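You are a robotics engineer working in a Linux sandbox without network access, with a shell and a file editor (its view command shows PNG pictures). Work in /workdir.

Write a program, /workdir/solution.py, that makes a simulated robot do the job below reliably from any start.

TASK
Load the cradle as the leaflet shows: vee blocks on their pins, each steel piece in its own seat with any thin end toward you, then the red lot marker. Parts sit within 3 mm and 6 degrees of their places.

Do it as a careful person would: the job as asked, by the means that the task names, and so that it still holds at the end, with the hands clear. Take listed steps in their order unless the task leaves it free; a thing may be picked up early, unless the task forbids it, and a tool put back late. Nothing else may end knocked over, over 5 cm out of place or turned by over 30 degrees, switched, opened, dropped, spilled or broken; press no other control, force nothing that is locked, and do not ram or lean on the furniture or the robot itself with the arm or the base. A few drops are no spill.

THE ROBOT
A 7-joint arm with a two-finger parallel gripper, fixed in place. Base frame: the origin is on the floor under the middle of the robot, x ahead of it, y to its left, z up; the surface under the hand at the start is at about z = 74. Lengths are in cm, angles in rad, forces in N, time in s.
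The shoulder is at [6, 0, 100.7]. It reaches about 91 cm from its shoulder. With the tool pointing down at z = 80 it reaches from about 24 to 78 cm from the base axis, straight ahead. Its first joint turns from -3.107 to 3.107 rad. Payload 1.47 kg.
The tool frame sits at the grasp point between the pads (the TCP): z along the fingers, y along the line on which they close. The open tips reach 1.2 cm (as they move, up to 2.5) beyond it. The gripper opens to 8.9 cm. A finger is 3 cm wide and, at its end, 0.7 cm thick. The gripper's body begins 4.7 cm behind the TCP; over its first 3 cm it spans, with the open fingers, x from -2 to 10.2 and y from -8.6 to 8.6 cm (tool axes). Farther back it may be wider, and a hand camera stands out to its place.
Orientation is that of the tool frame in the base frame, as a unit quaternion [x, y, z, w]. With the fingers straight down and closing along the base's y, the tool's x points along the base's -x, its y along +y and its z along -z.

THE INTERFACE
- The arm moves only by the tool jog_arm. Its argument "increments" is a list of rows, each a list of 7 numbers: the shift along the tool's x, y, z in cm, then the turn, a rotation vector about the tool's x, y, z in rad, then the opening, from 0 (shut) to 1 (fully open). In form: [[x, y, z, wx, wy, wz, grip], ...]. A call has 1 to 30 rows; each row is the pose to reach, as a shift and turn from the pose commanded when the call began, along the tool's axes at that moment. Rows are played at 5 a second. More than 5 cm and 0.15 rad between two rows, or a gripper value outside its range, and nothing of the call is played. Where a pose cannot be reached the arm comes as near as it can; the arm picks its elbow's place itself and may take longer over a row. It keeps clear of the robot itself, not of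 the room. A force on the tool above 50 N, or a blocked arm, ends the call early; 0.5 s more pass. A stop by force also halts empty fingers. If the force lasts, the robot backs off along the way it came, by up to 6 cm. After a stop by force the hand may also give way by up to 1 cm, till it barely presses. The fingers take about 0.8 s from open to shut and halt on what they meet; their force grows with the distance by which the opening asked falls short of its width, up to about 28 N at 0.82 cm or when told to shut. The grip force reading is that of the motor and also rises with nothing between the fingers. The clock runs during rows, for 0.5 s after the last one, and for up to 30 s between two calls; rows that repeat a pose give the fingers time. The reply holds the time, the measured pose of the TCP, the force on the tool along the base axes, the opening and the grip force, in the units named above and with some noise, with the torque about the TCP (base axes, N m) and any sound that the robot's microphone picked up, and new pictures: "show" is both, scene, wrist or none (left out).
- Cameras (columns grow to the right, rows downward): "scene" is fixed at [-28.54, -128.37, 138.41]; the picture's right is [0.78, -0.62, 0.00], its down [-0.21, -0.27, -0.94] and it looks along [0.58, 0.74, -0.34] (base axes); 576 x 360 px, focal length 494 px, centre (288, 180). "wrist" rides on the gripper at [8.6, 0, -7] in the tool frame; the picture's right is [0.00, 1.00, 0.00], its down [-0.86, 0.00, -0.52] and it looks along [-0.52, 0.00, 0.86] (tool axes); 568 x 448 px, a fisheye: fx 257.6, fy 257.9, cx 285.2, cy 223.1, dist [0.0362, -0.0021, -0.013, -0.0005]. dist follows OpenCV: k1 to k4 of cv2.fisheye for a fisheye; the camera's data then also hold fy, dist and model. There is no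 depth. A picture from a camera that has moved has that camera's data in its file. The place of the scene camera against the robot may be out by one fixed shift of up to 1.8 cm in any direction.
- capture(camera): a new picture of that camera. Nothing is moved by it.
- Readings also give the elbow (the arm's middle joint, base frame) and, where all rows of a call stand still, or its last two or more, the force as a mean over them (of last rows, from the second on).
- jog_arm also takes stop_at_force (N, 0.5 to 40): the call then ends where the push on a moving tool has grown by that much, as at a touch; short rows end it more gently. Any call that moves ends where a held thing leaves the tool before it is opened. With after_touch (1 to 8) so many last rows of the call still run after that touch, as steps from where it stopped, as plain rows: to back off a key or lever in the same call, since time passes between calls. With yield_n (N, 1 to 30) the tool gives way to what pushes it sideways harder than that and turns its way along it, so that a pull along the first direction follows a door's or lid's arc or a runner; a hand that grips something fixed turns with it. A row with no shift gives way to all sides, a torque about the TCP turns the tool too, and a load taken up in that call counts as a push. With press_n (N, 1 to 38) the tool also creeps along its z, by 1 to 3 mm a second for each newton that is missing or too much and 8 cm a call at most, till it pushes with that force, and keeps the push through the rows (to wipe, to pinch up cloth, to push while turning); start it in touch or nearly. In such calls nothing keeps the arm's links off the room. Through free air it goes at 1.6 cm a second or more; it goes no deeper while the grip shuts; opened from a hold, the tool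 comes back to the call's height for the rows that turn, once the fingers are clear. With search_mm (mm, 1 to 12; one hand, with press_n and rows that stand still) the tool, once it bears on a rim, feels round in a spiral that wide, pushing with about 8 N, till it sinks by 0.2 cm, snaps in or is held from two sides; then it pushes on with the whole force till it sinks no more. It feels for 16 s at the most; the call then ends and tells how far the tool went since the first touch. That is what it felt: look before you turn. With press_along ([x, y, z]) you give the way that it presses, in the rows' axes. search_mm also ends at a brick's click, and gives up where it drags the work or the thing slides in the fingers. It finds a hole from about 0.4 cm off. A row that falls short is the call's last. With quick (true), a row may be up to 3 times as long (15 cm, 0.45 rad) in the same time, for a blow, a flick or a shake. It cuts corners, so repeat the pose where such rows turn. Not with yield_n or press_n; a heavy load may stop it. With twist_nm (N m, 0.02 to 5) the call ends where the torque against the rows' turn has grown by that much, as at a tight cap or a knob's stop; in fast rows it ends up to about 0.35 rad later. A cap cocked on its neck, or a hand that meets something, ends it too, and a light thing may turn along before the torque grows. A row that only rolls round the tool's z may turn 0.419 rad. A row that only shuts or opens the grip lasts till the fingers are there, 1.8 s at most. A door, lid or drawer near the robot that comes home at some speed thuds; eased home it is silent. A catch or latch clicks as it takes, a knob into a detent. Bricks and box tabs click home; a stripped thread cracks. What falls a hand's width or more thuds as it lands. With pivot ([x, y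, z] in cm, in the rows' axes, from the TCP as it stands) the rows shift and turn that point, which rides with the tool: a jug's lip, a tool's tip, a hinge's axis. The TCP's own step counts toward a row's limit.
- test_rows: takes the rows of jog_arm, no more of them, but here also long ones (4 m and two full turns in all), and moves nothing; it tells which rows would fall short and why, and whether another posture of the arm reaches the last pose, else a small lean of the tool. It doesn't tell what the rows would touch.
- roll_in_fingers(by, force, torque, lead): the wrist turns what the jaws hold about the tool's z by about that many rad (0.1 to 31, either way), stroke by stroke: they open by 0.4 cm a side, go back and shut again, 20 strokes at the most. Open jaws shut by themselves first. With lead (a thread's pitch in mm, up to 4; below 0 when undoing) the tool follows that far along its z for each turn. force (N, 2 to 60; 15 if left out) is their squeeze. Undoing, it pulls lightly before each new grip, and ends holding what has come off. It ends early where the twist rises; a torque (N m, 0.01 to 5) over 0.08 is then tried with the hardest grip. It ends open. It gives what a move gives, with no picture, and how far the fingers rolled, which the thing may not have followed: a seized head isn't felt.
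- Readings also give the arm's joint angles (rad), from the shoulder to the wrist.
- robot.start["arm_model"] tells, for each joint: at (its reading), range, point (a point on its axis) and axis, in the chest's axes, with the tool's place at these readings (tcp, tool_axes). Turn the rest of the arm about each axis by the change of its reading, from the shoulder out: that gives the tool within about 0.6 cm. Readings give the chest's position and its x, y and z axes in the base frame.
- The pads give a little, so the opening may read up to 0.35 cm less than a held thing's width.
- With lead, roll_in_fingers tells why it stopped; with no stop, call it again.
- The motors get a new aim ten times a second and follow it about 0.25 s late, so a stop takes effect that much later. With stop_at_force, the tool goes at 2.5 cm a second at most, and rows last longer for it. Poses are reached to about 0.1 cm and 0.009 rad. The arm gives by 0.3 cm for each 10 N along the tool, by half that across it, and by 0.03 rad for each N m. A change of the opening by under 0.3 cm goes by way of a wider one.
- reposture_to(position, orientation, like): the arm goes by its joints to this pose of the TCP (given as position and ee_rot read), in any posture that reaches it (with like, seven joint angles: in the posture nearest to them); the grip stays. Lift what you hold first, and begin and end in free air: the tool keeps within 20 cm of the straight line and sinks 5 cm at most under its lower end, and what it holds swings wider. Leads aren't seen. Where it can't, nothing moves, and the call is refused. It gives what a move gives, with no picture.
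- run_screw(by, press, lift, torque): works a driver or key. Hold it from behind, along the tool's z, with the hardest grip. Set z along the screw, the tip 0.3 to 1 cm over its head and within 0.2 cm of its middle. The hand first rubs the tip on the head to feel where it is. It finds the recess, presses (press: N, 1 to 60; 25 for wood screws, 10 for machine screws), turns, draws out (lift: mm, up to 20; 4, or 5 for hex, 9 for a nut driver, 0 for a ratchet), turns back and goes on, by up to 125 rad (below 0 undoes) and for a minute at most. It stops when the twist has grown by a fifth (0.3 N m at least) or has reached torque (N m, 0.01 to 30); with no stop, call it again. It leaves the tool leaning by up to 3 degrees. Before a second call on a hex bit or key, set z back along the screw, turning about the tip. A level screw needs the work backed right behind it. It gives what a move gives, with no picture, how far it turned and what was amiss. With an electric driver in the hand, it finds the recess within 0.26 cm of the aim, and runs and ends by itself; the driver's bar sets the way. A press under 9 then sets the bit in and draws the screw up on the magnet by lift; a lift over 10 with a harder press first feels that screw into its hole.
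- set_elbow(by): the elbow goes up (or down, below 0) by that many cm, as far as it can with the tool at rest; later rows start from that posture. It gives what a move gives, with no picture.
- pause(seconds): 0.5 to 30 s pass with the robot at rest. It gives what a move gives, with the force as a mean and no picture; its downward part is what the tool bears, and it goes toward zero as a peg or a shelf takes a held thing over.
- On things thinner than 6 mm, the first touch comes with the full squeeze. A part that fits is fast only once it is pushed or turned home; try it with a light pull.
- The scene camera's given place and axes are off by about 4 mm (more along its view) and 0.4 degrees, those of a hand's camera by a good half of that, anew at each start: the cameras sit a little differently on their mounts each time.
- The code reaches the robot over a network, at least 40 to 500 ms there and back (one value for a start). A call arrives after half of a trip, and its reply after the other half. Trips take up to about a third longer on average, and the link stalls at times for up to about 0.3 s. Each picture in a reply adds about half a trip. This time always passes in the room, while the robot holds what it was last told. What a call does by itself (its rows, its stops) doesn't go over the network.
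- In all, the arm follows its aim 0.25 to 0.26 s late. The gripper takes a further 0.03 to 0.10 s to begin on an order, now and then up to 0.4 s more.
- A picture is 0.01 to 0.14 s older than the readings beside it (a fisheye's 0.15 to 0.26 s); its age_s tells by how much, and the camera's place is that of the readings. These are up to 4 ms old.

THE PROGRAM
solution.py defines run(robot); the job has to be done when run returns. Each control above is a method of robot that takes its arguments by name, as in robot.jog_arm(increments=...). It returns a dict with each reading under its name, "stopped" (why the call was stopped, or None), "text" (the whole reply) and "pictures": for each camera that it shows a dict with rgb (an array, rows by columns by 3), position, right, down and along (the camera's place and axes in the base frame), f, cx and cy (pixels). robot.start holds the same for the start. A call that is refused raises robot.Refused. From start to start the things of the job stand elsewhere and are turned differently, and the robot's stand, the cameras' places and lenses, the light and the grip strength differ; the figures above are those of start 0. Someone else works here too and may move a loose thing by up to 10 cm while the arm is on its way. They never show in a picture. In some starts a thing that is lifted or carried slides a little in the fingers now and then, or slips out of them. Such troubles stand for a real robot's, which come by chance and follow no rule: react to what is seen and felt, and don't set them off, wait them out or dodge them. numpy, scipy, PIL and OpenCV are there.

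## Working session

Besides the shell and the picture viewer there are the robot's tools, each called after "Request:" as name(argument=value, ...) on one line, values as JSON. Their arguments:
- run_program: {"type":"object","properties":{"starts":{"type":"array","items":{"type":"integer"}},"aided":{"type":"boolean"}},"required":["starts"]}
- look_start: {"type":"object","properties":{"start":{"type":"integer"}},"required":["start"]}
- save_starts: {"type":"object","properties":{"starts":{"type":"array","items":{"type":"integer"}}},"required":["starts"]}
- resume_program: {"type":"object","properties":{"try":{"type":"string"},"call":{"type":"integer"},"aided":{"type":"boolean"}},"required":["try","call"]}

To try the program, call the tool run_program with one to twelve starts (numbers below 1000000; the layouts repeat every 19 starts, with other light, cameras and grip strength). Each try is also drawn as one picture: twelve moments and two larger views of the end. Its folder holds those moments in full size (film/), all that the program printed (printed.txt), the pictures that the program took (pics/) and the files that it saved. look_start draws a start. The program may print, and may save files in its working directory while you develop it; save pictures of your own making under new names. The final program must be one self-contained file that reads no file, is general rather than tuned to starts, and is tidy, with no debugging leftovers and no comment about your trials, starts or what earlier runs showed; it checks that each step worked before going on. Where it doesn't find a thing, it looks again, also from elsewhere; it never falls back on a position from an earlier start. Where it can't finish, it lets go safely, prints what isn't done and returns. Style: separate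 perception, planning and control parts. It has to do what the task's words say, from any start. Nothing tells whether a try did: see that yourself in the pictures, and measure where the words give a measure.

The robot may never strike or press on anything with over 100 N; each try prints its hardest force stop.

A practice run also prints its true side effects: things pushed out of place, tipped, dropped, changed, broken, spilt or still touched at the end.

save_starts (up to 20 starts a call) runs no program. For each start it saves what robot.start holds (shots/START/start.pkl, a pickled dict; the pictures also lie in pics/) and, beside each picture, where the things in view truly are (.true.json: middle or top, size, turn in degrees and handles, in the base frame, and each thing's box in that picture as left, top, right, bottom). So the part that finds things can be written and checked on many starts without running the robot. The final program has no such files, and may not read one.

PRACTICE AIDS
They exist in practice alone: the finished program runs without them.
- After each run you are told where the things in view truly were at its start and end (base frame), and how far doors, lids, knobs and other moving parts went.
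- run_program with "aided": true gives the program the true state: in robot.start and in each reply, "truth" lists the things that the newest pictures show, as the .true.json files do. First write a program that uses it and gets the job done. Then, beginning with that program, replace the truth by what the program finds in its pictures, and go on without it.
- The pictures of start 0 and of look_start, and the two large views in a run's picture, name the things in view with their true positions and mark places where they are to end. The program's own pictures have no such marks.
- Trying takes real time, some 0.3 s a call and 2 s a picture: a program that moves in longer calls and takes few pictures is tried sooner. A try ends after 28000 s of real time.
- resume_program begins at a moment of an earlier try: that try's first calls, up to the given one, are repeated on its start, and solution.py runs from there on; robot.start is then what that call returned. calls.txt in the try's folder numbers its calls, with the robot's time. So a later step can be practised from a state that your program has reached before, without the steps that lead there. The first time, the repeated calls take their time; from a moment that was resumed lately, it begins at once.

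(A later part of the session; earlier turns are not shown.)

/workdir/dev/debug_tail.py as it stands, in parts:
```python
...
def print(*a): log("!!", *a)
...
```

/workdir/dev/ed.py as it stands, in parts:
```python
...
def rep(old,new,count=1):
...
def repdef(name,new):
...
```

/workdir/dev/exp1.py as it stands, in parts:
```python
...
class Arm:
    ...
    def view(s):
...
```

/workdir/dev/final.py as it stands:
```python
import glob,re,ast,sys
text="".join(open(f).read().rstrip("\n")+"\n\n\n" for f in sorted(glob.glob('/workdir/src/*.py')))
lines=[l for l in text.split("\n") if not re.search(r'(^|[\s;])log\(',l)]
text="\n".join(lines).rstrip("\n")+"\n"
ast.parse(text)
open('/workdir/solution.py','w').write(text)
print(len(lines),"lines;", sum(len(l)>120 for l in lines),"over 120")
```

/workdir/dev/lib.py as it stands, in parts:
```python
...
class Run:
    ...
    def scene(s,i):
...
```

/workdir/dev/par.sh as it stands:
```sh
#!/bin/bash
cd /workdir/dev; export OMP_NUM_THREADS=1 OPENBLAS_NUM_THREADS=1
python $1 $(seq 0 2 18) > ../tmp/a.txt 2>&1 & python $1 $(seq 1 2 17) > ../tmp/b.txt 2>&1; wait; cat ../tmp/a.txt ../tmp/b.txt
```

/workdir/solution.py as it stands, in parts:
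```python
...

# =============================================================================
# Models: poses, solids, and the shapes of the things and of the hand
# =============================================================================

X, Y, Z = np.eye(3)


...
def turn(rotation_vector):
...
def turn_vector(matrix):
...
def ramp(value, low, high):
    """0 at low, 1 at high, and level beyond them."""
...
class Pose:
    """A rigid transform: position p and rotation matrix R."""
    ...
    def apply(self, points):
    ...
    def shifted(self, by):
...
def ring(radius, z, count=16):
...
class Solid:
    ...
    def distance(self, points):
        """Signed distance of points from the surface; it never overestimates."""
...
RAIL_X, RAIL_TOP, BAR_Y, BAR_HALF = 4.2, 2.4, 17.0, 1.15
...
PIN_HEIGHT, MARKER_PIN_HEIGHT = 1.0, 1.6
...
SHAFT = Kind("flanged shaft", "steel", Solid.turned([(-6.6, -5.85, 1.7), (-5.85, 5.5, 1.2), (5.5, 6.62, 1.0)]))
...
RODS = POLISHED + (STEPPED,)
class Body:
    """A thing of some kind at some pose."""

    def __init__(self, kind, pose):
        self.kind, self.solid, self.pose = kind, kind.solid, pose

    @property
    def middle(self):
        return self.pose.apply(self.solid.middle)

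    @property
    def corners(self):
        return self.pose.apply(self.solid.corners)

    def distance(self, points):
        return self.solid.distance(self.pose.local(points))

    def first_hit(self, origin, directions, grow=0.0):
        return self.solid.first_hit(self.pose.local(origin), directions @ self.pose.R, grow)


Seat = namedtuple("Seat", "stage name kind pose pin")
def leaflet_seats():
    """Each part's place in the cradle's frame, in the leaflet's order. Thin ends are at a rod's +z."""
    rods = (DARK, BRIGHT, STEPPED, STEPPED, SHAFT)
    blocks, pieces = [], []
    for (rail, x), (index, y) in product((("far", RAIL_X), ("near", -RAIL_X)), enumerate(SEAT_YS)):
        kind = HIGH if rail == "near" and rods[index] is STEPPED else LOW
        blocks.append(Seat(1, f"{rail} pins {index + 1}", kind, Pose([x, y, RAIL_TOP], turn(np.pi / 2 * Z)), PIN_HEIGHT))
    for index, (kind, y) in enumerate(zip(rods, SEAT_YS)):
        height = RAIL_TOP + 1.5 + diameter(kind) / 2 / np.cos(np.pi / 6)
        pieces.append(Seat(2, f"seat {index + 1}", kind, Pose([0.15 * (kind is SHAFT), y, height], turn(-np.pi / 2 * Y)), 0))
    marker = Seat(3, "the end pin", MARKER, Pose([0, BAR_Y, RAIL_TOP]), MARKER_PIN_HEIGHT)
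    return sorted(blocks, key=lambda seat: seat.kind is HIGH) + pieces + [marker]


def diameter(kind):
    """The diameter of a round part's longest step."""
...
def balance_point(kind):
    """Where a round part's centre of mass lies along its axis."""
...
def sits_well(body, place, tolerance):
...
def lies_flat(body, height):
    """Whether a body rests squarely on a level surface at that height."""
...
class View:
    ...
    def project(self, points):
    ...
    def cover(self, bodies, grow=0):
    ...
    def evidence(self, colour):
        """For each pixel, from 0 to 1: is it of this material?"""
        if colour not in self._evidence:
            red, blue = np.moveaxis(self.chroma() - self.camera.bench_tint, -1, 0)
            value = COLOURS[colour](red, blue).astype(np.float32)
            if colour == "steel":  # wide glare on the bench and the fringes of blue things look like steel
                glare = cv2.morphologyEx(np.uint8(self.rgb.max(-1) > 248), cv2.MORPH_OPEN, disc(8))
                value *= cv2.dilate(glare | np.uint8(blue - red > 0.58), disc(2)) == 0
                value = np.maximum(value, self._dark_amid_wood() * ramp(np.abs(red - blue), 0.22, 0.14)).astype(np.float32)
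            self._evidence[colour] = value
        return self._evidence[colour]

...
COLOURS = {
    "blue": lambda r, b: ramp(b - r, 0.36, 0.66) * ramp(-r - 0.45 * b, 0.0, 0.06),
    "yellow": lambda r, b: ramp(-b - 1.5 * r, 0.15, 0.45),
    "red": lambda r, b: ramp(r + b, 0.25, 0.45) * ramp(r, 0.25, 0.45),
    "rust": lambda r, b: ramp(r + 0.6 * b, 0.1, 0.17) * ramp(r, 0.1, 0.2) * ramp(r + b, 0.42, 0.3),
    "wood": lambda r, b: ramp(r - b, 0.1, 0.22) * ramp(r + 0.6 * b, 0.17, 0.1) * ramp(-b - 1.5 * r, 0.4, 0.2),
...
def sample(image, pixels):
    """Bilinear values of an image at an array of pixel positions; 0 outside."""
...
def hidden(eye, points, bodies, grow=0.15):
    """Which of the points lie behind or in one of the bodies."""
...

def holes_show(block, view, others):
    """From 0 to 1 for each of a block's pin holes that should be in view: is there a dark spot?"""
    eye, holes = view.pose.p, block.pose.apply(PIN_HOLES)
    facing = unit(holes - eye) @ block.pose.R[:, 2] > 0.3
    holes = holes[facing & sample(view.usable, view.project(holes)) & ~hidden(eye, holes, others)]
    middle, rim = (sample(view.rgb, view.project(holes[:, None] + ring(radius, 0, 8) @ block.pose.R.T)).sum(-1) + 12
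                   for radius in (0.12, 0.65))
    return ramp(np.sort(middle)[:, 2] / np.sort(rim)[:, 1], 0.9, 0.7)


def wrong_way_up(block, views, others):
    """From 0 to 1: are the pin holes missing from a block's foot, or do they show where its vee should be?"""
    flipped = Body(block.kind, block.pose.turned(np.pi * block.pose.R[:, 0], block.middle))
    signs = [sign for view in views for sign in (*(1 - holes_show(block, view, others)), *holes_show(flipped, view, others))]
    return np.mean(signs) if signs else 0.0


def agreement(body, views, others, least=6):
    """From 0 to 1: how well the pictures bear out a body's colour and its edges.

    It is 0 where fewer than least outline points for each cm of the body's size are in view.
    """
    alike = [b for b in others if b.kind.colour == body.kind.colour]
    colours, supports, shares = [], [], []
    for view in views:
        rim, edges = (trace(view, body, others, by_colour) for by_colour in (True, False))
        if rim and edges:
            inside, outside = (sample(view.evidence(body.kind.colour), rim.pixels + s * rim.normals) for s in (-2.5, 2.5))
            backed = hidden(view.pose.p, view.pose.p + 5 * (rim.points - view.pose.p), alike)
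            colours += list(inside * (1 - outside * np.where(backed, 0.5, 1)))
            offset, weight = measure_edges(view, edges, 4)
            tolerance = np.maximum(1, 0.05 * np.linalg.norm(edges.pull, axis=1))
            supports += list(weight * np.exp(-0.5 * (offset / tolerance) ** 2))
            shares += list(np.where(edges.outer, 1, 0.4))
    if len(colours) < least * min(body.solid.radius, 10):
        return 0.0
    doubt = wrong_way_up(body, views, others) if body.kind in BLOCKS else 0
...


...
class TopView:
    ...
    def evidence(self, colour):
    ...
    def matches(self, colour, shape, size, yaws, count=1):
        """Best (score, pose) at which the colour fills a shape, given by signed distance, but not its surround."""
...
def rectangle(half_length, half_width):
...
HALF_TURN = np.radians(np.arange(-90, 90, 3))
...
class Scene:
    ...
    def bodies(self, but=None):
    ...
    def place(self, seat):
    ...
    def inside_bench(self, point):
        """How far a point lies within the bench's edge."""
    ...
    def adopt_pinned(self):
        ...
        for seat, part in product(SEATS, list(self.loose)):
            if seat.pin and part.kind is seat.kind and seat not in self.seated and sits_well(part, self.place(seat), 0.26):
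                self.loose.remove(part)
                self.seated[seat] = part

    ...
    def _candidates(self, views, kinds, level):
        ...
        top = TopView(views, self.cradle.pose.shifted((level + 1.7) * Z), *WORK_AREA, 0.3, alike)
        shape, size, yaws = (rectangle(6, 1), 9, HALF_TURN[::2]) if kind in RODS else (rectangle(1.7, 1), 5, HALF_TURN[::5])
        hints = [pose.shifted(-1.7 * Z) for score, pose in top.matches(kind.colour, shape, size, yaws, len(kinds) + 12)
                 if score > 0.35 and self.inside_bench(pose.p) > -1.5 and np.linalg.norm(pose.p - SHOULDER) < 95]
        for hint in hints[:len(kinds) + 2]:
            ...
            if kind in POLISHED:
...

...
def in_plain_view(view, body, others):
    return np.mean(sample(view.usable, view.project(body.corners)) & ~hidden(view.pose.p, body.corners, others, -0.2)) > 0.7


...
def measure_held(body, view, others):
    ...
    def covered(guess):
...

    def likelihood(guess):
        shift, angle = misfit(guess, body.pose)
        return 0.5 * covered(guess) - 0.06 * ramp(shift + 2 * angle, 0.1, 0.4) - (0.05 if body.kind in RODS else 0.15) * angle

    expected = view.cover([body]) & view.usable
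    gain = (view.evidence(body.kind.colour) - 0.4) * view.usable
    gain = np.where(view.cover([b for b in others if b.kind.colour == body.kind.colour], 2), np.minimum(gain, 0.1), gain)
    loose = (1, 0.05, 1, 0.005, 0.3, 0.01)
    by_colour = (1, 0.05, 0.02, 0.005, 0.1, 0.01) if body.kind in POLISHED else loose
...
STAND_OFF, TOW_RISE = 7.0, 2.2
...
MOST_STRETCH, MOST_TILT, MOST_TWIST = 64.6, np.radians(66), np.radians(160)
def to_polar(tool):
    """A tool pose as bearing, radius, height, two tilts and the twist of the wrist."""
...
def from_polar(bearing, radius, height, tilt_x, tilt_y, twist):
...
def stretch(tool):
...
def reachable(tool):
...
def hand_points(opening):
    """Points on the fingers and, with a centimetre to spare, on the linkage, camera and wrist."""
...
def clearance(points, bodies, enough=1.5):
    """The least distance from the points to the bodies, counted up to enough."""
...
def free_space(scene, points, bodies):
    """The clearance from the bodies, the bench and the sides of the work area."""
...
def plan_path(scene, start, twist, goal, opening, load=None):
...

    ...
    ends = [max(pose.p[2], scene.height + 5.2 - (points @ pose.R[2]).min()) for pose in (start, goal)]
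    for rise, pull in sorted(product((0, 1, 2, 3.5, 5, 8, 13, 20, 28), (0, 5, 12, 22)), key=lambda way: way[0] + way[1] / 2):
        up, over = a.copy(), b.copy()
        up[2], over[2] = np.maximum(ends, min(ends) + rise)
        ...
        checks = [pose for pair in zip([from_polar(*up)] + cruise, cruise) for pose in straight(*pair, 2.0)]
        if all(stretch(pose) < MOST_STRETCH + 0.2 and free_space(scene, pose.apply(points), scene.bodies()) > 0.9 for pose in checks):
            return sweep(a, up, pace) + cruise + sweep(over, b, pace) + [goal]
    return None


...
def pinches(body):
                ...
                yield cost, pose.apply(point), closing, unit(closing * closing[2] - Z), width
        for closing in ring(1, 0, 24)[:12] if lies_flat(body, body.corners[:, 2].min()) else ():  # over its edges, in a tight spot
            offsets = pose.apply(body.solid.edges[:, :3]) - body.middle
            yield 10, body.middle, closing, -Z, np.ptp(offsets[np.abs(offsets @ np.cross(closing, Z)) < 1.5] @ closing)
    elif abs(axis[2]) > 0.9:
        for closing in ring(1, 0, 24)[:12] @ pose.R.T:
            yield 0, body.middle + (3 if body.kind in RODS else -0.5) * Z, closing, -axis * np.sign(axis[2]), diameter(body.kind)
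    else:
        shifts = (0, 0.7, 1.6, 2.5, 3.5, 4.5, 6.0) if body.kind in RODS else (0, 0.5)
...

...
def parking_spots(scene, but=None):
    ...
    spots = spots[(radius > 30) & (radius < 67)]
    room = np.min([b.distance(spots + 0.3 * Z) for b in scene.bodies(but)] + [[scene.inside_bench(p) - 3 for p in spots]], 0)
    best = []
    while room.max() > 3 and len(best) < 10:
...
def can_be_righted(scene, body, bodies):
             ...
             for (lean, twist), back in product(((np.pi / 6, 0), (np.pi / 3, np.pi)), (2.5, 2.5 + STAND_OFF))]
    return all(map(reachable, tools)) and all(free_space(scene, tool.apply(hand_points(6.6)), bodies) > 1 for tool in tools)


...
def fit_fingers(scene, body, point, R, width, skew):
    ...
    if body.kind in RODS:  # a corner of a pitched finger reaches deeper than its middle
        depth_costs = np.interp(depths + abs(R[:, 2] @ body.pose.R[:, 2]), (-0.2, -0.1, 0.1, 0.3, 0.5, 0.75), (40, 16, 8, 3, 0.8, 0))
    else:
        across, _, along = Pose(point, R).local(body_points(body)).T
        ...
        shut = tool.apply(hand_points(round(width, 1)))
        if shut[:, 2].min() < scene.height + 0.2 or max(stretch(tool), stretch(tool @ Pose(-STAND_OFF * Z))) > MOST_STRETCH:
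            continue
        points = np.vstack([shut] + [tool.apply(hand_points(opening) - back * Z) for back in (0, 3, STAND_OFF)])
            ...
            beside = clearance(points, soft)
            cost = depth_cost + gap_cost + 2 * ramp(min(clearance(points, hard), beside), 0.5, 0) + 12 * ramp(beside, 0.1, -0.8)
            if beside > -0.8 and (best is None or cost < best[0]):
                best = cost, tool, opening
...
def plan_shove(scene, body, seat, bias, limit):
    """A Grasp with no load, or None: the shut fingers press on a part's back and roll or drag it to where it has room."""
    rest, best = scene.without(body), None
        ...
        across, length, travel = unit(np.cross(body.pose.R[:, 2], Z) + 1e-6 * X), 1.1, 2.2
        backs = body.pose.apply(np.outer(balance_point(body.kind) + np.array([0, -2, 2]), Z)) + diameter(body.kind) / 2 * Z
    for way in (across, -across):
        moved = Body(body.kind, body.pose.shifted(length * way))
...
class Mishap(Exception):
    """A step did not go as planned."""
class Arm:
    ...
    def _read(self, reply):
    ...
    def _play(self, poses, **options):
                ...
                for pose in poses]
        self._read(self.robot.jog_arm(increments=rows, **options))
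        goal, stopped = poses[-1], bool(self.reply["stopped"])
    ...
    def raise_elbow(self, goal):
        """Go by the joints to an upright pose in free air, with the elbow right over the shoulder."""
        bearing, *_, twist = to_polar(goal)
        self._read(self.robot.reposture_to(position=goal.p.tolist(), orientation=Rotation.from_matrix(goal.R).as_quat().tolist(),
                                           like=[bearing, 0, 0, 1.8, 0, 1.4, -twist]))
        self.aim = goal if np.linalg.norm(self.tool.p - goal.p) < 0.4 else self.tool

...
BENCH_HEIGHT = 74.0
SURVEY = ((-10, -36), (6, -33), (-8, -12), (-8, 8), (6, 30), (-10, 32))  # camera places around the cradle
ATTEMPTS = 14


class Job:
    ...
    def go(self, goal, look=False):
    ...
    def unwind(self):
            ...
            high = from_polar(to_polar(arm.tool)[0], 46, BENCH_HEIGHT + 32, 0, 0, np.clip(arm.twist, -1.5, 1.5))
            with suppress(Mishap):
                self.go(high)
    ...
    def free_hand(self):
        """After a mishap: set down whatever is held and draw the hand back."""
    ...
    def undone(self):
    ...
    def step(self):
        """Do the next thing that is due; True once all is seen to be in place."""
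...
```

```bash
cd /workdir && cp -r src /workdir/tmp/src_before_tidy && python - <<'E'
import sys; sys.path.insert(0,'/workdir/dev')
from ed import *
rep('''        blocks.append(Seat(1, f"{rail} pins {index + 1}", kind, Pose([x, y, RAIL_TOP], turn(np.pi / 2 * Z)), PIN_HEIGHT))
''','''        pose = Pose([x, y, RAIL_TOP], turn(np.pi / 2 * Z))
        blocks.append(Seat(1, f"{rail} pins {index + 1}", kind, pose, PIN_HEIGHT))
''')
rep('''        pieces.append(Seat(2, f"seat {index + 1}", kind, Pose([0.15 * (kind is SHAFT), y, height], turn(-np.pi / 2 * Y)), 0))
''','''        pose = Pose([0.15 * (kind is SHAFT), y, height], turn(-np.pi / 2 * Y))  # the flange clears the far block
        pieces.append(Seat(2, f"seat {index + 1}", kind, pose, 0))
''')
rep('''            value = COLOURS[colour](red, blue).astype(np.float32)
''','''            value = COLOURS[colour](red, blue)
''')
rep('''ramp(np.abs(red - blue), 0.22, 0.14)).astype(np.float32)
            self._evidence[colour] = value
''','''ramp(np.abs(red - blue), 0.22, 0.14))
            self._evidence[colour] = value.astype(np.float32)
''')
rep('''    signs = [sign for view in views for sign in (*(1 - holes_show(block, view, others)), *holes_show(flipped, view, others))]
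''','''    signs = [sign for view in views
             for sign in (*(1 - holes_show(block, view, others)), *holes_show(flipped, view, others))]
''')
rep('''            inside, outside = (sample(view.evidence(body.kind.colour), rim.pixels + s * rim.normals) for s in (-2.5, 2.5))
''','''            evidence = view.evidence(body.kind.colour)
            inside, outside = (sample(evidence, rim.pixels + s * rim.normals) for s in (-2.5, 2.5))
''')
rep('''            if seat.pin and part.kind is seat.kind and seat not in self.seated and sits_well(part, self.place(seat), 0.26):
''','''            vacant = seat.pin and seat not in self.seated
            if vacant and part.kind is seat.kind and sits_well(part, self.place(seat), 0.26):
''')
rep('''        shape, size, yaws = (rectangle(6, 1), 9, HALF_TURN[::2]) if kind in RODS else (rectangle(1.7, 1), 5, HALF_TURN[::5])
        hints = [pose.shifted(-1.7 * Z) for score, pose in top.matches(kind.colour, shape, size, yaws, len(kinds) + 12)
''','''        template = (rectangle(6, 1), 9, HALF_TURN[::2]) if kind in RODS else (rectangle(1.7, 1), 5, HALF_TURN[::5])
        hints = [pose.shifted(-1.7 * Z) for score, pose in top.matches(kind.colour, *template, len(kinds) + 12)
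''')
rep('''    return np.mean(sample(view.usable, view.project(body.corners)) & ~hidden(view.pose.p, body.corners, others, -0.2)) > 0.7
''','''    seen = sample(view.usable, view.project(body.corners)) & ~hidden(view.pose.p, body.corners, others, -0.2)
    return seen.mean() > 0.7
''')
rep('''        return 0.5 * covered(guess) - 0.06 * ramp(shift + 2 * angle, 0.1, 0.4) - (0.05 if body.kind in RODS else 0.15) * angle
''','''        surprise = 0.06 * ramp(shift + 2 * angle, 0.1, 0.4) + (0.05 if body.kind in RODS else 0.15) * angle
        return 0.5 * covered(guess) - surprise
''')
rep('''    gain = np.where(view.cover([b for b in others if b.kind.colour == body.kind.colour], 2), np.minimum(gain, 0.1), gain)
''','''    alike = view.cover([b for b in others if b.kind.colour == body.kind.colour], 2)
    gain = np.where(alike, np.minimum(gain, 0.1), gain)
''')
rep('''    for rise, pull in sorted(product((0, 1, 2, 3.5, 5, 8, 13, 20, 28), (0, 5, 12, 22)), key=lambda way: way[0] + way[1] / 2):
''','''    ways = product((0, 1, 2, 3.5, 5, 8, 13, 20, 28), (0, 5, 12, 22))
    for rise, pull in sorted(ways, key=lambda way: way[0] + way[1] / 2):
''')
rep('''scene.bodies()) > 0.9 for pose in checks):
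''','''scene.bodies()) > 0.9
               for pose in checks):
''')
rep('''        for closing in ring(1, 0, 24)[:12] if lies_flat(body, body.corners[:, 2].min()) else ():  # over its edges, in a tight spot
            offsets = pose.apply(body.solid.edges[:, :3]) - body.middle
            yield 10, body.middle, closing, -Z, np.ptp(offsets[np.abs(offsets @ np.cross(closing, Z)) < 1.5] @ closing)
''','''        if lies_flat(body, body.corners[:, 2].min()):  # in a tight spot, it is pinched over its edges
            offsets = pose.apply(body.solid.edges[:, :3]) - body.middle
            for closing in ring(1, 0, 24)[:12]:
                between_pads = offsets[np.abs(offsets @ np.cross(closing, Z)) < 1.5]
                yield 10, body.middle, closing, -Z, np.ptp(between_pads @ closing)
''')
rep('''        for closing in ring(1, 0, 24)[:12] @ pose.R.T:
            yield 0, body.middle + (3 if body.kind in RODS else -0.5) * Z, closing, -axis * np.sign(axis[2]), diameter(body.kind)
''','''        point = body.middle + (3 if body.kind in RODS else -0.5) * Z
        for closing in ring(1, 0, 24)[:12] @ pose.R.T:
            yield 0, point, closing, -axis * np.sign(axis[2]), diameter(body.kind)
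''')
rep('''    room = np.min([b.distance(spots + 0.3 * Z) for b in scene.bodies(but)] + [[scene.inside_bench(p) - 3 for p in spots]], 0)
''','''    room = np.min([b.distance(spots + 0.3 * Z) for b in scene.bodies(but)], 0)
    room = np.minimum(room, [scene.inside_bench(spot) - 3 for spot in spots])
''')
rep('''    return all(map(reachable, tools)) and all(free_space(scene, tool.apply(hand_points(6.6)), bodies) > 1 for tool in tools)
''','''    return all(reachable(tool) and free_space(scene, tool.apply(hand_points(6.6)), bodies) > 1 for tool in tools)
''')
rep('''        depth_costs = np.interp(depths + abs(R[:, 2] @ body.pose.R[:, 2]), (-0.2, -0.1, 0.1, 0.3, 0.5, 0.75), (40, 16, 8, 3, 0.8, 0))
''','''        reached = depths + abs(R[:, 2] @ body.pose.R[:, 2])
        depth_costs = np.interp(reached, (-0.2, -0.1, 0.1, 0.3, 0.5, 0.75), (40, 16, 8, 3, 0.8, 0))
''')
rep('''        if shut[:, 2].min() < scene.height + 0.2 or max(stretch(tool), stretch(tool @ Pose(-STAND_OFF * Z))) > MOST_STRETCH:
''','''        too_far = max(stretch(tool), stretch(tool @ Pose(-STAND_OFF * Z))) > MOST_STRETCH
        if too_far or shut[:, 2].min() < scene.height + 0.2:
''')
rep('''            cost = depth_cost + gap_cost + 2 * ramp(min(clearance(points, hard), beside), 0.5, 0) + 12 * ramp(beside, 0.1, -0.8)
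''','''            crowding = 2 * ramp(min(clearance(points, hard), beside), 0.5, 0) + 12 * ramp(beside, 0.1, -0.8)
            cost = depth_cost + gap_cost + crowding
''')
rep('''"""A Grasp with no load, or None: the shut fingers press on a part's back and roll or drag it to where it has room."""''',
    '''"""A Grasp with no load, or None: shut fingers on a part's back roll or drag it to where it has room."""''')
rep('''        backs = body.pose.apply(np.outer(balance_point(body.kind) + np.array([0, -2, 2]), Z)) + diameter(body.kind) / 2 * Z
''','''        places = balance_point(body.kind) + np.array([0, -2, 2])
        backs = body.pose.apply(np.outer(places, Z)) + diameter(body.kind) / 2 * Z
''')
rep('''        self._read(self.robot.reposture_to(position=goal.p.tolist(), orientation=Rotation.from_matrix(goal.R).as_quat().tolist(),
                                           like=[bearing, 0, 0, 1.8, 0, 1.4, -twist]))
''','''        orientation, posture = Rotation.from_matrix(goal.R).as_quat().tolist(), [bearing, 0, 0, 1.8, 0, 1.4, -twist]
        self._read(self.robot.reposture_to(position=goal.p.tolist(), orientation=orientation, like=posture))
''')
repdef('    unwind','''
    def withdraw(self):
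        """Take the hand high above the bench, and return the pose that it went for."""
        arm = self.arm
        high = from_polar(to_polar(arm.tool)[0], 46, BENCH_HEIGHT + 32, 0, 0, np.clip(arm.twist, -1.5, 1.5))
        with suppress(Mishap, arm.robot.Refused):
            self.go(high)
        return high

    def unwind(self):
        """The elbow creeps aside from move to move; bring it back before a joint meets its stop."""
        arm = self.arm
        if abs(arm.joints[2]) > 0.6:
            high = self.withdraw()
            if arm.tool.p[2] > BENCH_HEIGHT + 15:
                arm.raise_elbow(high)
            log("unwound", arm.tool.p - high.p, turn_vector(arm.tool.R @ high.R.T), arm.joints)
''')
repdef('    run','''
    def work(self):
        """Go on till all is in place (True) or one task has used up its attempts (False)."""
        attempts, troubled = Counter(), False
        while True:
            task = next(map(describe, self.undone()), "the final check")
            attempts[task] += 1
            log("==", task, self.arm.reply["time"])
            try:
                if troubled:
                    self.free_hand()
                troubled = False
                if attempts[task] <= ATTEMPTS and self.step():
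                    return True
            except (Mishap, self.arm.robot.Refused, ValueError) as mishap:  # a fit to a blank picture has no value
                print(f"{task}: {mishap}")
                log("trace", __import__("traceback").format_exc()) if isinstance(mishap, ValueError) else None
                troubled = True
            if attempts[task] > ATTEMPTS:
                return False

    def run(self):
        if self.work():
            print("The cradle is loaded.")
        else:
            print("Not done:", ", ".join(map(describe, self.undone())) or "the final check")
        self.withdraw()
''')
rep('''ATTEMPTS = 14

''','''ATTEMPTS = 14  # for each part


def describe(seat):
    return f"{seat.kind.name} for {seat.name}"

''')
rep('''def holes_show(block''','''# =============================================================================
# Perception: judging how well a model fits
# =============================================================================


def holes_show(block''')
E
python dev/final.py; python - <<'E'
import ast,re,collections
s=open('/workdir/solution.py').read(); t=ast.parse(s)
words=collections.Counter(re.findall(r'[A-Za-z_]\w*',s))
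for n in ast.walk(t):
    if isinstance(n,(ast.FunctionDef,ast.ClassDef)) and words[n.name]<2: print('unused',n.name)
    if isinstance(n,ast.Name) and isinstance(n.ctx,ast.Store) and words[n.id]<2: print('unused var',n.id,n.lineno)
# locals never read
for f in ast.walk(t):
    if isinstance(f,ast.FunctionDef):
        st={n.id for n in ast.walk(f) if isinstance(n,ast.Name) and isinstance(n.ctx,ast.Store)}|{a.arg for a in f.args.args}
        ld={n.id for n in ast.walk(f) if isinstance(n,ast.Name) and isinstance(n.ctx,ast.Load)}
        if st-ld-{'_','self'}: print(f.name, st-ld-{'_','self'})
# undefined globals
import builtins, symtable
import importlib.util
sp=importlib.util.spec_from_file_location('s','/workdir/solution.py'); m=importlib.util.module_from_spec(sp); sp.loader.exec_module(m)
def walk(tb):
    for sy in tb.get_symbols():
        if sy.is_global() and sy.is_referenced() and not hasattr(m,sy.get_name()) and not hasattr(builtins,sy.get_name()): print('undefined',sy.get_name(),tb.get_name())
    for c in tb.get_children(): walk(c)
walk(symtable.symtable(s,'s','exec'))
E
grep -n 'log\b' solution.py; grep -n -i 'truth\|open(\|pickle\|trial\|earlier' solution.py
```

```text
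1906 lines; 0 over 120
unused __matmul__
392:        logs = np.log(self.rgb + 4)
754:            light = np.log(sample(view.rgb, pixels)[..., 1] + 4)
```

```bash
cd /workdir && python - <<'E'
import sys; sys.path.insert(0,'/workdir/dev')
from ed import *
rep('''  # the flange clears the far block''','')
rep('''    @property
    def twist(self):''','''    def _call(self, control, **arguments):
        try:
            self._read(control(**arguments))
        except self.robot.Refused as refusal:
            raise Mishap(f"a call was refused: {refusal}") from refusal

    @property
    def twist(self):''')
rep('''self._read(self.robot.jog_arm(increments=rows, **options))''','''self._call(self.robot.jog_arm, increments=rows, **options)''')
rep('''self._read(self.robot.reposture_to(position=goal.p.tolist(), orientation=orientation, like=posture))''',
    '''self._call(self.robot.reposture_to, position=goal.p.tolist(), orientation=orientation, like=posture)''')
rep('''suppress(Mishap, arm.robot.Refused)''','''suppress(Mishap)''')
rep('''except (Mishap, self.arm.robot.Refused, ValueError) as mishap:  # a fit to a blank picture has no value''',
    '''except (Mishap, ValueError) as mishap:  # the latter: a picture gave nothing to fit''')
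E
python dev/final.py && tail -50 solution.py
```

```text
1912 lines; 0 over 120
    def take_stock(self):
        """After trouble near the cradle, check what it holds; then look for the next part if it is not known."""
        scene = self.scene
        if self.handled is not None and scene.cradle.distance(np.r_[self.handled[:2], scene.height][None])[0] < 10:
            self.inspect()
        for kind in [seat.kind for seat in self.undone()[:1]]:
            if kind in scene.missing() and (self.handled is not None or all(b.kind is not kind for b in scene.loose)):
                self.search(kind)
        scene.adopt_pinned()

    def step(self):
        """Do the next thing that is due; True once all is seen to be in place."""
        self.unwind()
        if self.scene is None:
            self.survey()
        self.take_stock()
        for seat in self.undone()[:1]:
            self.fill(seat)
            if all(other.stage > seat.stage for other in self.undone()):
                self.inspect()
        return not self.undone()

    def work(self):
        """Go on till all is in place (True) or one task has used up its attempts (False)."""
        attempts, troubled = Counter(), False
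        while True:
            task = next(map(describe, self.undone()), "the final check")
            attempts[task] += 1
            try:
                if troubled:
                    self.free_hand()
                troubled = False
                if attempts[task] <= ATTEMPTS and self.step():
                    return True
            except (Mishap, ValueError) as mishap:  # the latter: a picture gave nothing to fit
                print(f"{task}: {mishap}")
                troubled = True
            if attempts[task] > ATTEMPTS:
                return False

    def run(self):
        if self.work():
            print("The cradle is loaded.")
        else:
            print("Not done:", ", ".join(map(describe, self.undone())) or "the final check")
        self.withdraw()


def run(robot):
    Job(robot).run()
```

Request:
run_program(starts=[3,17,24,32], aided=true)

```text
start 3: the program ran to its end; ended at 552 s after 237 calls; force stops 0; side effects: none; picture: runs/027_start3/film.png
truly, at the start (base frame, cm): low vee block middle [38.2, -4.6, 75.3], turned -67.0 degrees; low vee block middle [49.9, 24.0, 75.3], turned -71.0 degrees; low vee block middle [34.1, 7.1, 75.3], turned -104.0 degrees; low vee block middle [39.8, 4.8, 75.3], turned 52.0 degrees; low vee block middle [56.7, 12.0, 75.3], turned -68.0 degrees; low vee block middle [45.3, 17.8, 75.3], turned -167.0 degrees; low vee block middle [36.1, 14.6, 75.3], turned 88.0 degrees; high vee block middle [28.5, 1.5, 75.6], turned -115.0 degrees; high vee block middle [59.9, 28.8, 75.6], turned 122.0 degrees; low vee block middle [40.5, 22.9, 75.3], turned -153.0 degrees; lot marker middle [59.3, -6.2, 76.2], turned -71.0 degrees; dark round blank middle [50.8,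 -49.8, 76.8], turned 4.0 degrees; bright round blank middle [35.2, -35.2, 75.3], turned -50.0 degrees; rusty stepped blank middle [58.1, -38.9, 75.5], turned 2.0 degrees; rusty stepped blank middle [38.5, -51.9, 76.9], turned 4.0 degrees; flanged shaft middle [33.7, -15.1, 75.4], turned -55.0 degrees
truly, at the end (base frame, cm): low vee block middle [53.3, -3.6, 77.7], turned 90.0 degrees; low vee block middle [44.9, -28.4, 77.7], turned -90.0 degrees; low vee block middle [53.3, -22.2, 77.7], turned -90.0 degrees; low vee block middle [53.3, -9.8, 77.7], turned 90.0 degrees; low vee block middle [53.3, -16.0, 77.7], turned 90.0 degrees; low vee block middle [44.9, -3.6, 77.7], turned -90.0 degrees; low vee block middle [53.3, -28.4, 77.7], turned 90.0 degrees; high vee block middle [44.9, -16.0, 78.0], turned -90.0 degrees; high vee block middle [44.9, -22.2, 78.0], turned -90.0 degrees; low vee block middle [44.9, -9.8, 77.7], turned -90.0 degrees; lot marker middle [49.1, 1.0, 78.6], turned 4.0 degrees; dark round blank middle [49.1, -3.6, 79.6], turned 90.0 degrees; bright round blank middle [49.1, -9.8, 79.5], turned 90.0 degrees; rusty stepped blank middle [49.1, -16.0, 79.7], turned -90.0 degrees; rusty stepped blank middle [49.1, -22.2, 79.7], turned -90.0 degrees; flanged shaft middle [49.2, -28.4, 79.4], turned -90.0 degrees
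The cradle is loaded.

start 17: the program ran to its end; ended at 584 s after 258 calls; force stops 0; side effects: none; picture: runs/027_start17/film.png
truly, at the start (base frame, cm): low vee block middle [33.6, 52.3, 75.3], turned 137.0 degrees; low vee block middle [46.1, 17.4, 75.3], turned 137.0 degrees; low vee block middle [27.1, 52.6, 75.3], turned -50.0 degrees; low vee block middle [43.9, 47.7, 75.3], turned -55.0 degrees; low vee block middle [32.0, 16.6, 75.3], turned 2.0 degrees; low vee block middle [55.2, 39.9, 75.3], turned -46.0 degrees; high vee block middle [17.5, 30.0, 75.6], turned -31.0 degrees; high vee block middle [40.0, 15.4, 75.6], turned 94.0 degrees; low vee block middle [25.0, 36.0, 75.3], turned -99.0 degrees; lot marker middle [32.0, 39.3, 76.2], turned 150.0 degrees; dark round blank middle [53.6, 8.5, 75.4], turned -162.0 degrees; bright round blank middle [88.0, -7.2, 75.7], turned -97.0 degrees; rusty stepped blank middle [85.0, 10.7, 75.5], turned 37.0 degrees; rusty stepped blank middle [71.7, -11.8, 76.9], turned 47.0 degrees; flanged shaft middle [51.0, -4.4, 75.4], turned -117.0 degrees
truly, at the end (base frame, cm): low vee block middle [41.4, 29.2, 77.7], turned 135.0 degrees; low vee block middle [51.7, 30.8, 77.7], turned -45.0 degrees; low vee block middle [45.7, 24.8, 77.7], turned -45.0 degrees; low vee block middle [58.9, 11.7, 77.7], turned 135.0 degrees; low vee block middle [56.1, 26.4, 77.7], turned -45.0 degrees; low vee block middle [60.5, 22.0, 77.7], turned 135.0 degrees; low vee block middle [47.3, 35.2, 77.7], turned 135.0 degrees; high vee block middle [54.5, 16.0, 78.0], turned -45.0 degrees; high vee block middle [50.1, 20.4, 78.0], turned 135.0 degrees; low vee block middle [64.8, 17.6, 77.7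], turned -45.0 degrees; lot marker middle [41.1, 35.5, 78.6], turned -134.0 degrees; dark round blank middle [44.3, 32.1, 79.6], turned -45.0 degrees; bright round blank middle [48.8, 27.9, 79.5], turned 135.0 degrees; rusty stepped blank middle [57.5, 19.0, 79.7], turned -45.0 degrees; rusty stepped blank middle [53.1, 23.4, 79.7], turned -45.0 degrees; flanged shaft middle [62.0, 14.8, 79.4], turned -45.0 degrees
The cradle is loaded.

start 24: the program ran to its end; ended at 664 s after 264 calls; force stops 0; side effects: none; picture: runs/027_start24/film.png
truly, at the start (base frame, cm): low vee block middle [37.3, 60.8, 75.3], turned -119.0 degrees; low vee block middle [54.8, 25.1, 75.3], turned 59.0 degrees; low vee block middle [46.8, 56.2, 75.3], turned 121.0 degrees; low vee block middle [32.4, 60.1, 75.3], turned 85.0 degrees; low vee block middle [44.8, 49.2, 75.3], turned -107.0 degrees; low vee block middle [32.7, 30.9, 75.3], turned -18.0 degrees; low vee block middle [54.1, 32.3, 75.3], turned 130.0 degrees; high vee block middle [30.1, 49.9, 75.6], turned 93.0 degrees; high vee block middle [28.3, 22.9, 75.6], turned -170.0 degrees; low vee block middle [53.7, 43.9, 75.3], turned 149.0 degrees; lot marker middle [53.2, 66.3, 76.2], turned -67.0 degrees; dark round blank middle [33.3, 1.6, 75.4], turned -11.0 degrees; bright round blank middle [30.8, 14.9, 75.3], turned -97.0 degrees; rusty stepped blank middle [41.7, -15.1, 76.1], turned -91.0 degrees; rusty stepped blank middle [31.8, -22.7, 76.0], turned -166.0 degrees; flanged shaft middle [63.6, -11.1, 75.4], turned -134.0 degrees
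truly, at the end (base frame, cm): low vee block middle [39.9, 25.2, 77.7], turned -90.0 degrees; low vee block middle [48.3, 25.2, 77.7], turned 90.0 degrees; low vee block middle [39.9, 31.4, 77.7], turned 90.0 degrees; low vee block middle [39.9, 6.6, 77.7], turned 90.0 degrees; low vee block middle [48.3, 6.6, 77.7], turned -90.0 degrees; low vee block middle [48.3, 19.0, 77.7], turned 90.0 degrees; low vee block middle [48.3, 31.4, 77.7], turned 90.0 degrees; high vee block middle [39.9, 12.8, 78.0], turned 90.0 degrees; high vee block middle [39.9, 19.0, 78.0], turned -90.0 degrees; low vee block middle [48.3, 12.8, 77.7], turned -90.0 degrees; lot marker middle [44.1, 36.0, 78.6], turned -35.0 degrees; dark round blank middle [44.1, 31.4, 79.6], turned -90.0 degrees; bright round blank middle [44.1, 25.2, 79.5], turned -90.0 degrees; rusty stepped blank middle [44.2, 12.8, 79.7], turned -90.0 degrees; rusty stepped blank middle [44.1, 19.0, 79.7], turned -90.0 degrees; flanged shaft middle [44.3, 6.6, 79.4], turned -90.0 degrees
low vee block for near pins 2: it is not between the fingers
The cradle is loaded.

start 32: the program ran to its end; ended at 686 s after 276 calls; force stops 0; side effects: none; picture: runs/027_start32/film.png
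truly, at the start (base frame, cm): low vee block middle [59.2, 32.2, 75.3], turned 108.0 degrees; low vee block middle [44.5, 19.9, 75.3], turned 81.0 degrees; low vee block middle [34.3, 34.9, 75.3], turned -99.0 degrees; low vee block middle [55.4, 43.0, 75.3], turned -96.0 degrees; low vee block middle [49.2, 54.4, 75.3], turned -119.0 degrees; low vee block middle [64.3, 49.4, 75.3], turned 70.0 degrees; low vee block middle [64.0, 23.0, 75.3], turned 80.0 degrees; high vee block middle [39.1, 28.3, 75.6], turned -145.0 degrees; high vee block middle [74.9, 39.3, 75.6], turned 40.0 degrees; low vee block middle [47.1, 34.0, 75.3], turned 158.0 degrees; lot marker middle [42.4, 13.0, 76.2], turned -38.0 degrees; dark round blank middle [62.5, -1.5, 75.4], turned 175.0 degrees; bright round blank middle [40.0, -30.9, 76.7], turned 14.0 degrees; rusty stepped blank middle [35.8, -10.6, 75.5], turned -55.0 degrees; rusty stepped blank middle [32.9, 6.6, 75.5], turned 164.0 degrees; flanged shaft middle [64.0, -31.2, 75.8], turned -72.0 degrees
truly, at the end (base frame, cm): low vee block middle [58.3, 9.0, 77.7], turned 90.0 degrees; low vee block middle [58.3, 15.2, 77.7], turned 90.0 degrees; low vee block middle [58.3, -3.4, 77.7], turned -90.0 degrees; low vee block middle [49.9, 21.4, 77.7], turned -90.0 degrees; low vee block middle [49.9, -3.4, 77.7], turned -90.0 degrees; low vee block middle [49.9, 15.2, 77.7], turned 90.0 degrees; low vee block middle [58.3, 21.4, 77.7], turned 90.0 degrees; high vee block middle [49.9, 9.0, 78.0], turned -90.0 degrees; high vee block middle [49.9, 2.8, 78.0], turned 90.0 degrees; low vee block middle [58.3, 2.8, 77.7], turned -90.0 degrees; lot marker middle [54.1, 26.0, 78.6], turned 37.0 degrees; dark round blank middle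 [54.2, 21.4, 79.6], turned 90.0 degrees; bright round blank middle [54.1, 15.2, 79.5], turned 90.0 degrees; rusty stepped blank middle [54.1, 2.8, 79.7], turned -90.0 degrees; rusty stepped blank middle [54.1, 9.0, 79.7], turned -90.0 degrees; flanged shaft middle [54.2, -3.4, 79.4], turned -90.0 degrees
The cradle is loaded.
```

View /workdir/runs/027_start3/film.png

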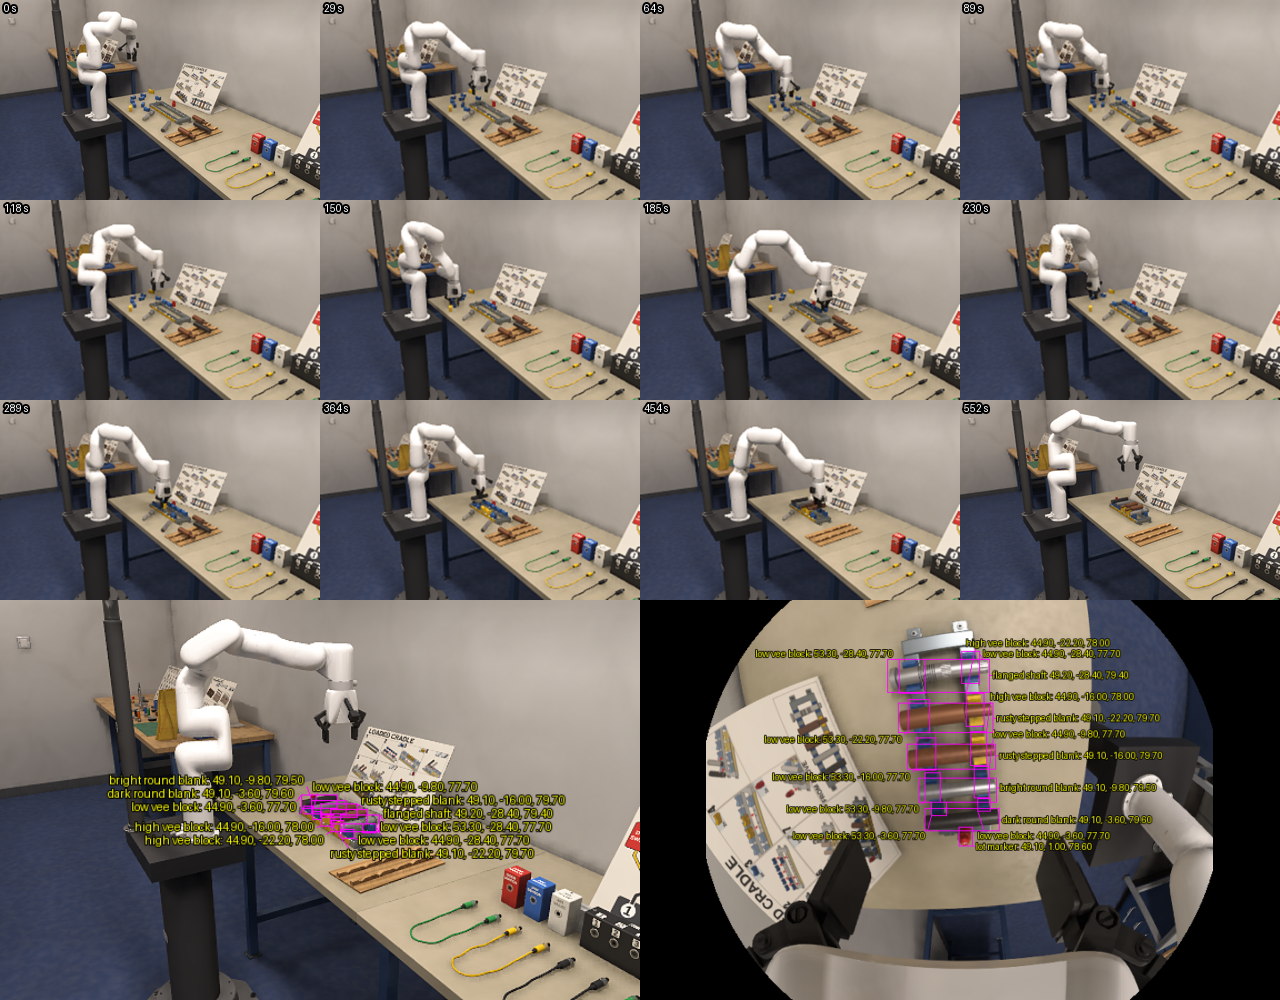

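```bash
cd /workdir; ls runs/027_start3 runs/027_start3/film; ls runs/027_start3/pics | tail -8; tail -4 runs/027_start3/calls.txt | cut -c1-200
```

```text
runs/027_start3:
calls.txt
film
film.png
pics
printed.txt
solution.py

runs/027_start3/film:
00_0s.png
01_29s.png
02_64s.png
03_89s.png
04_118s.png
05_150s.png
06_185s.png
07_230s.png
08_289s.png
09_364s.png
10_454s.png
11_552s.png
275_wrist.json
275_wrist.png
276_wrist.json
276_wrist.png
278_wrist.json
278_wrist.png
279_wrist.json
279_wrist.png
234 542.9 s jog_arm
235 544.9 s jog_arm
236 549.2 s jog_arm
237 552.0 s jog_arm
```

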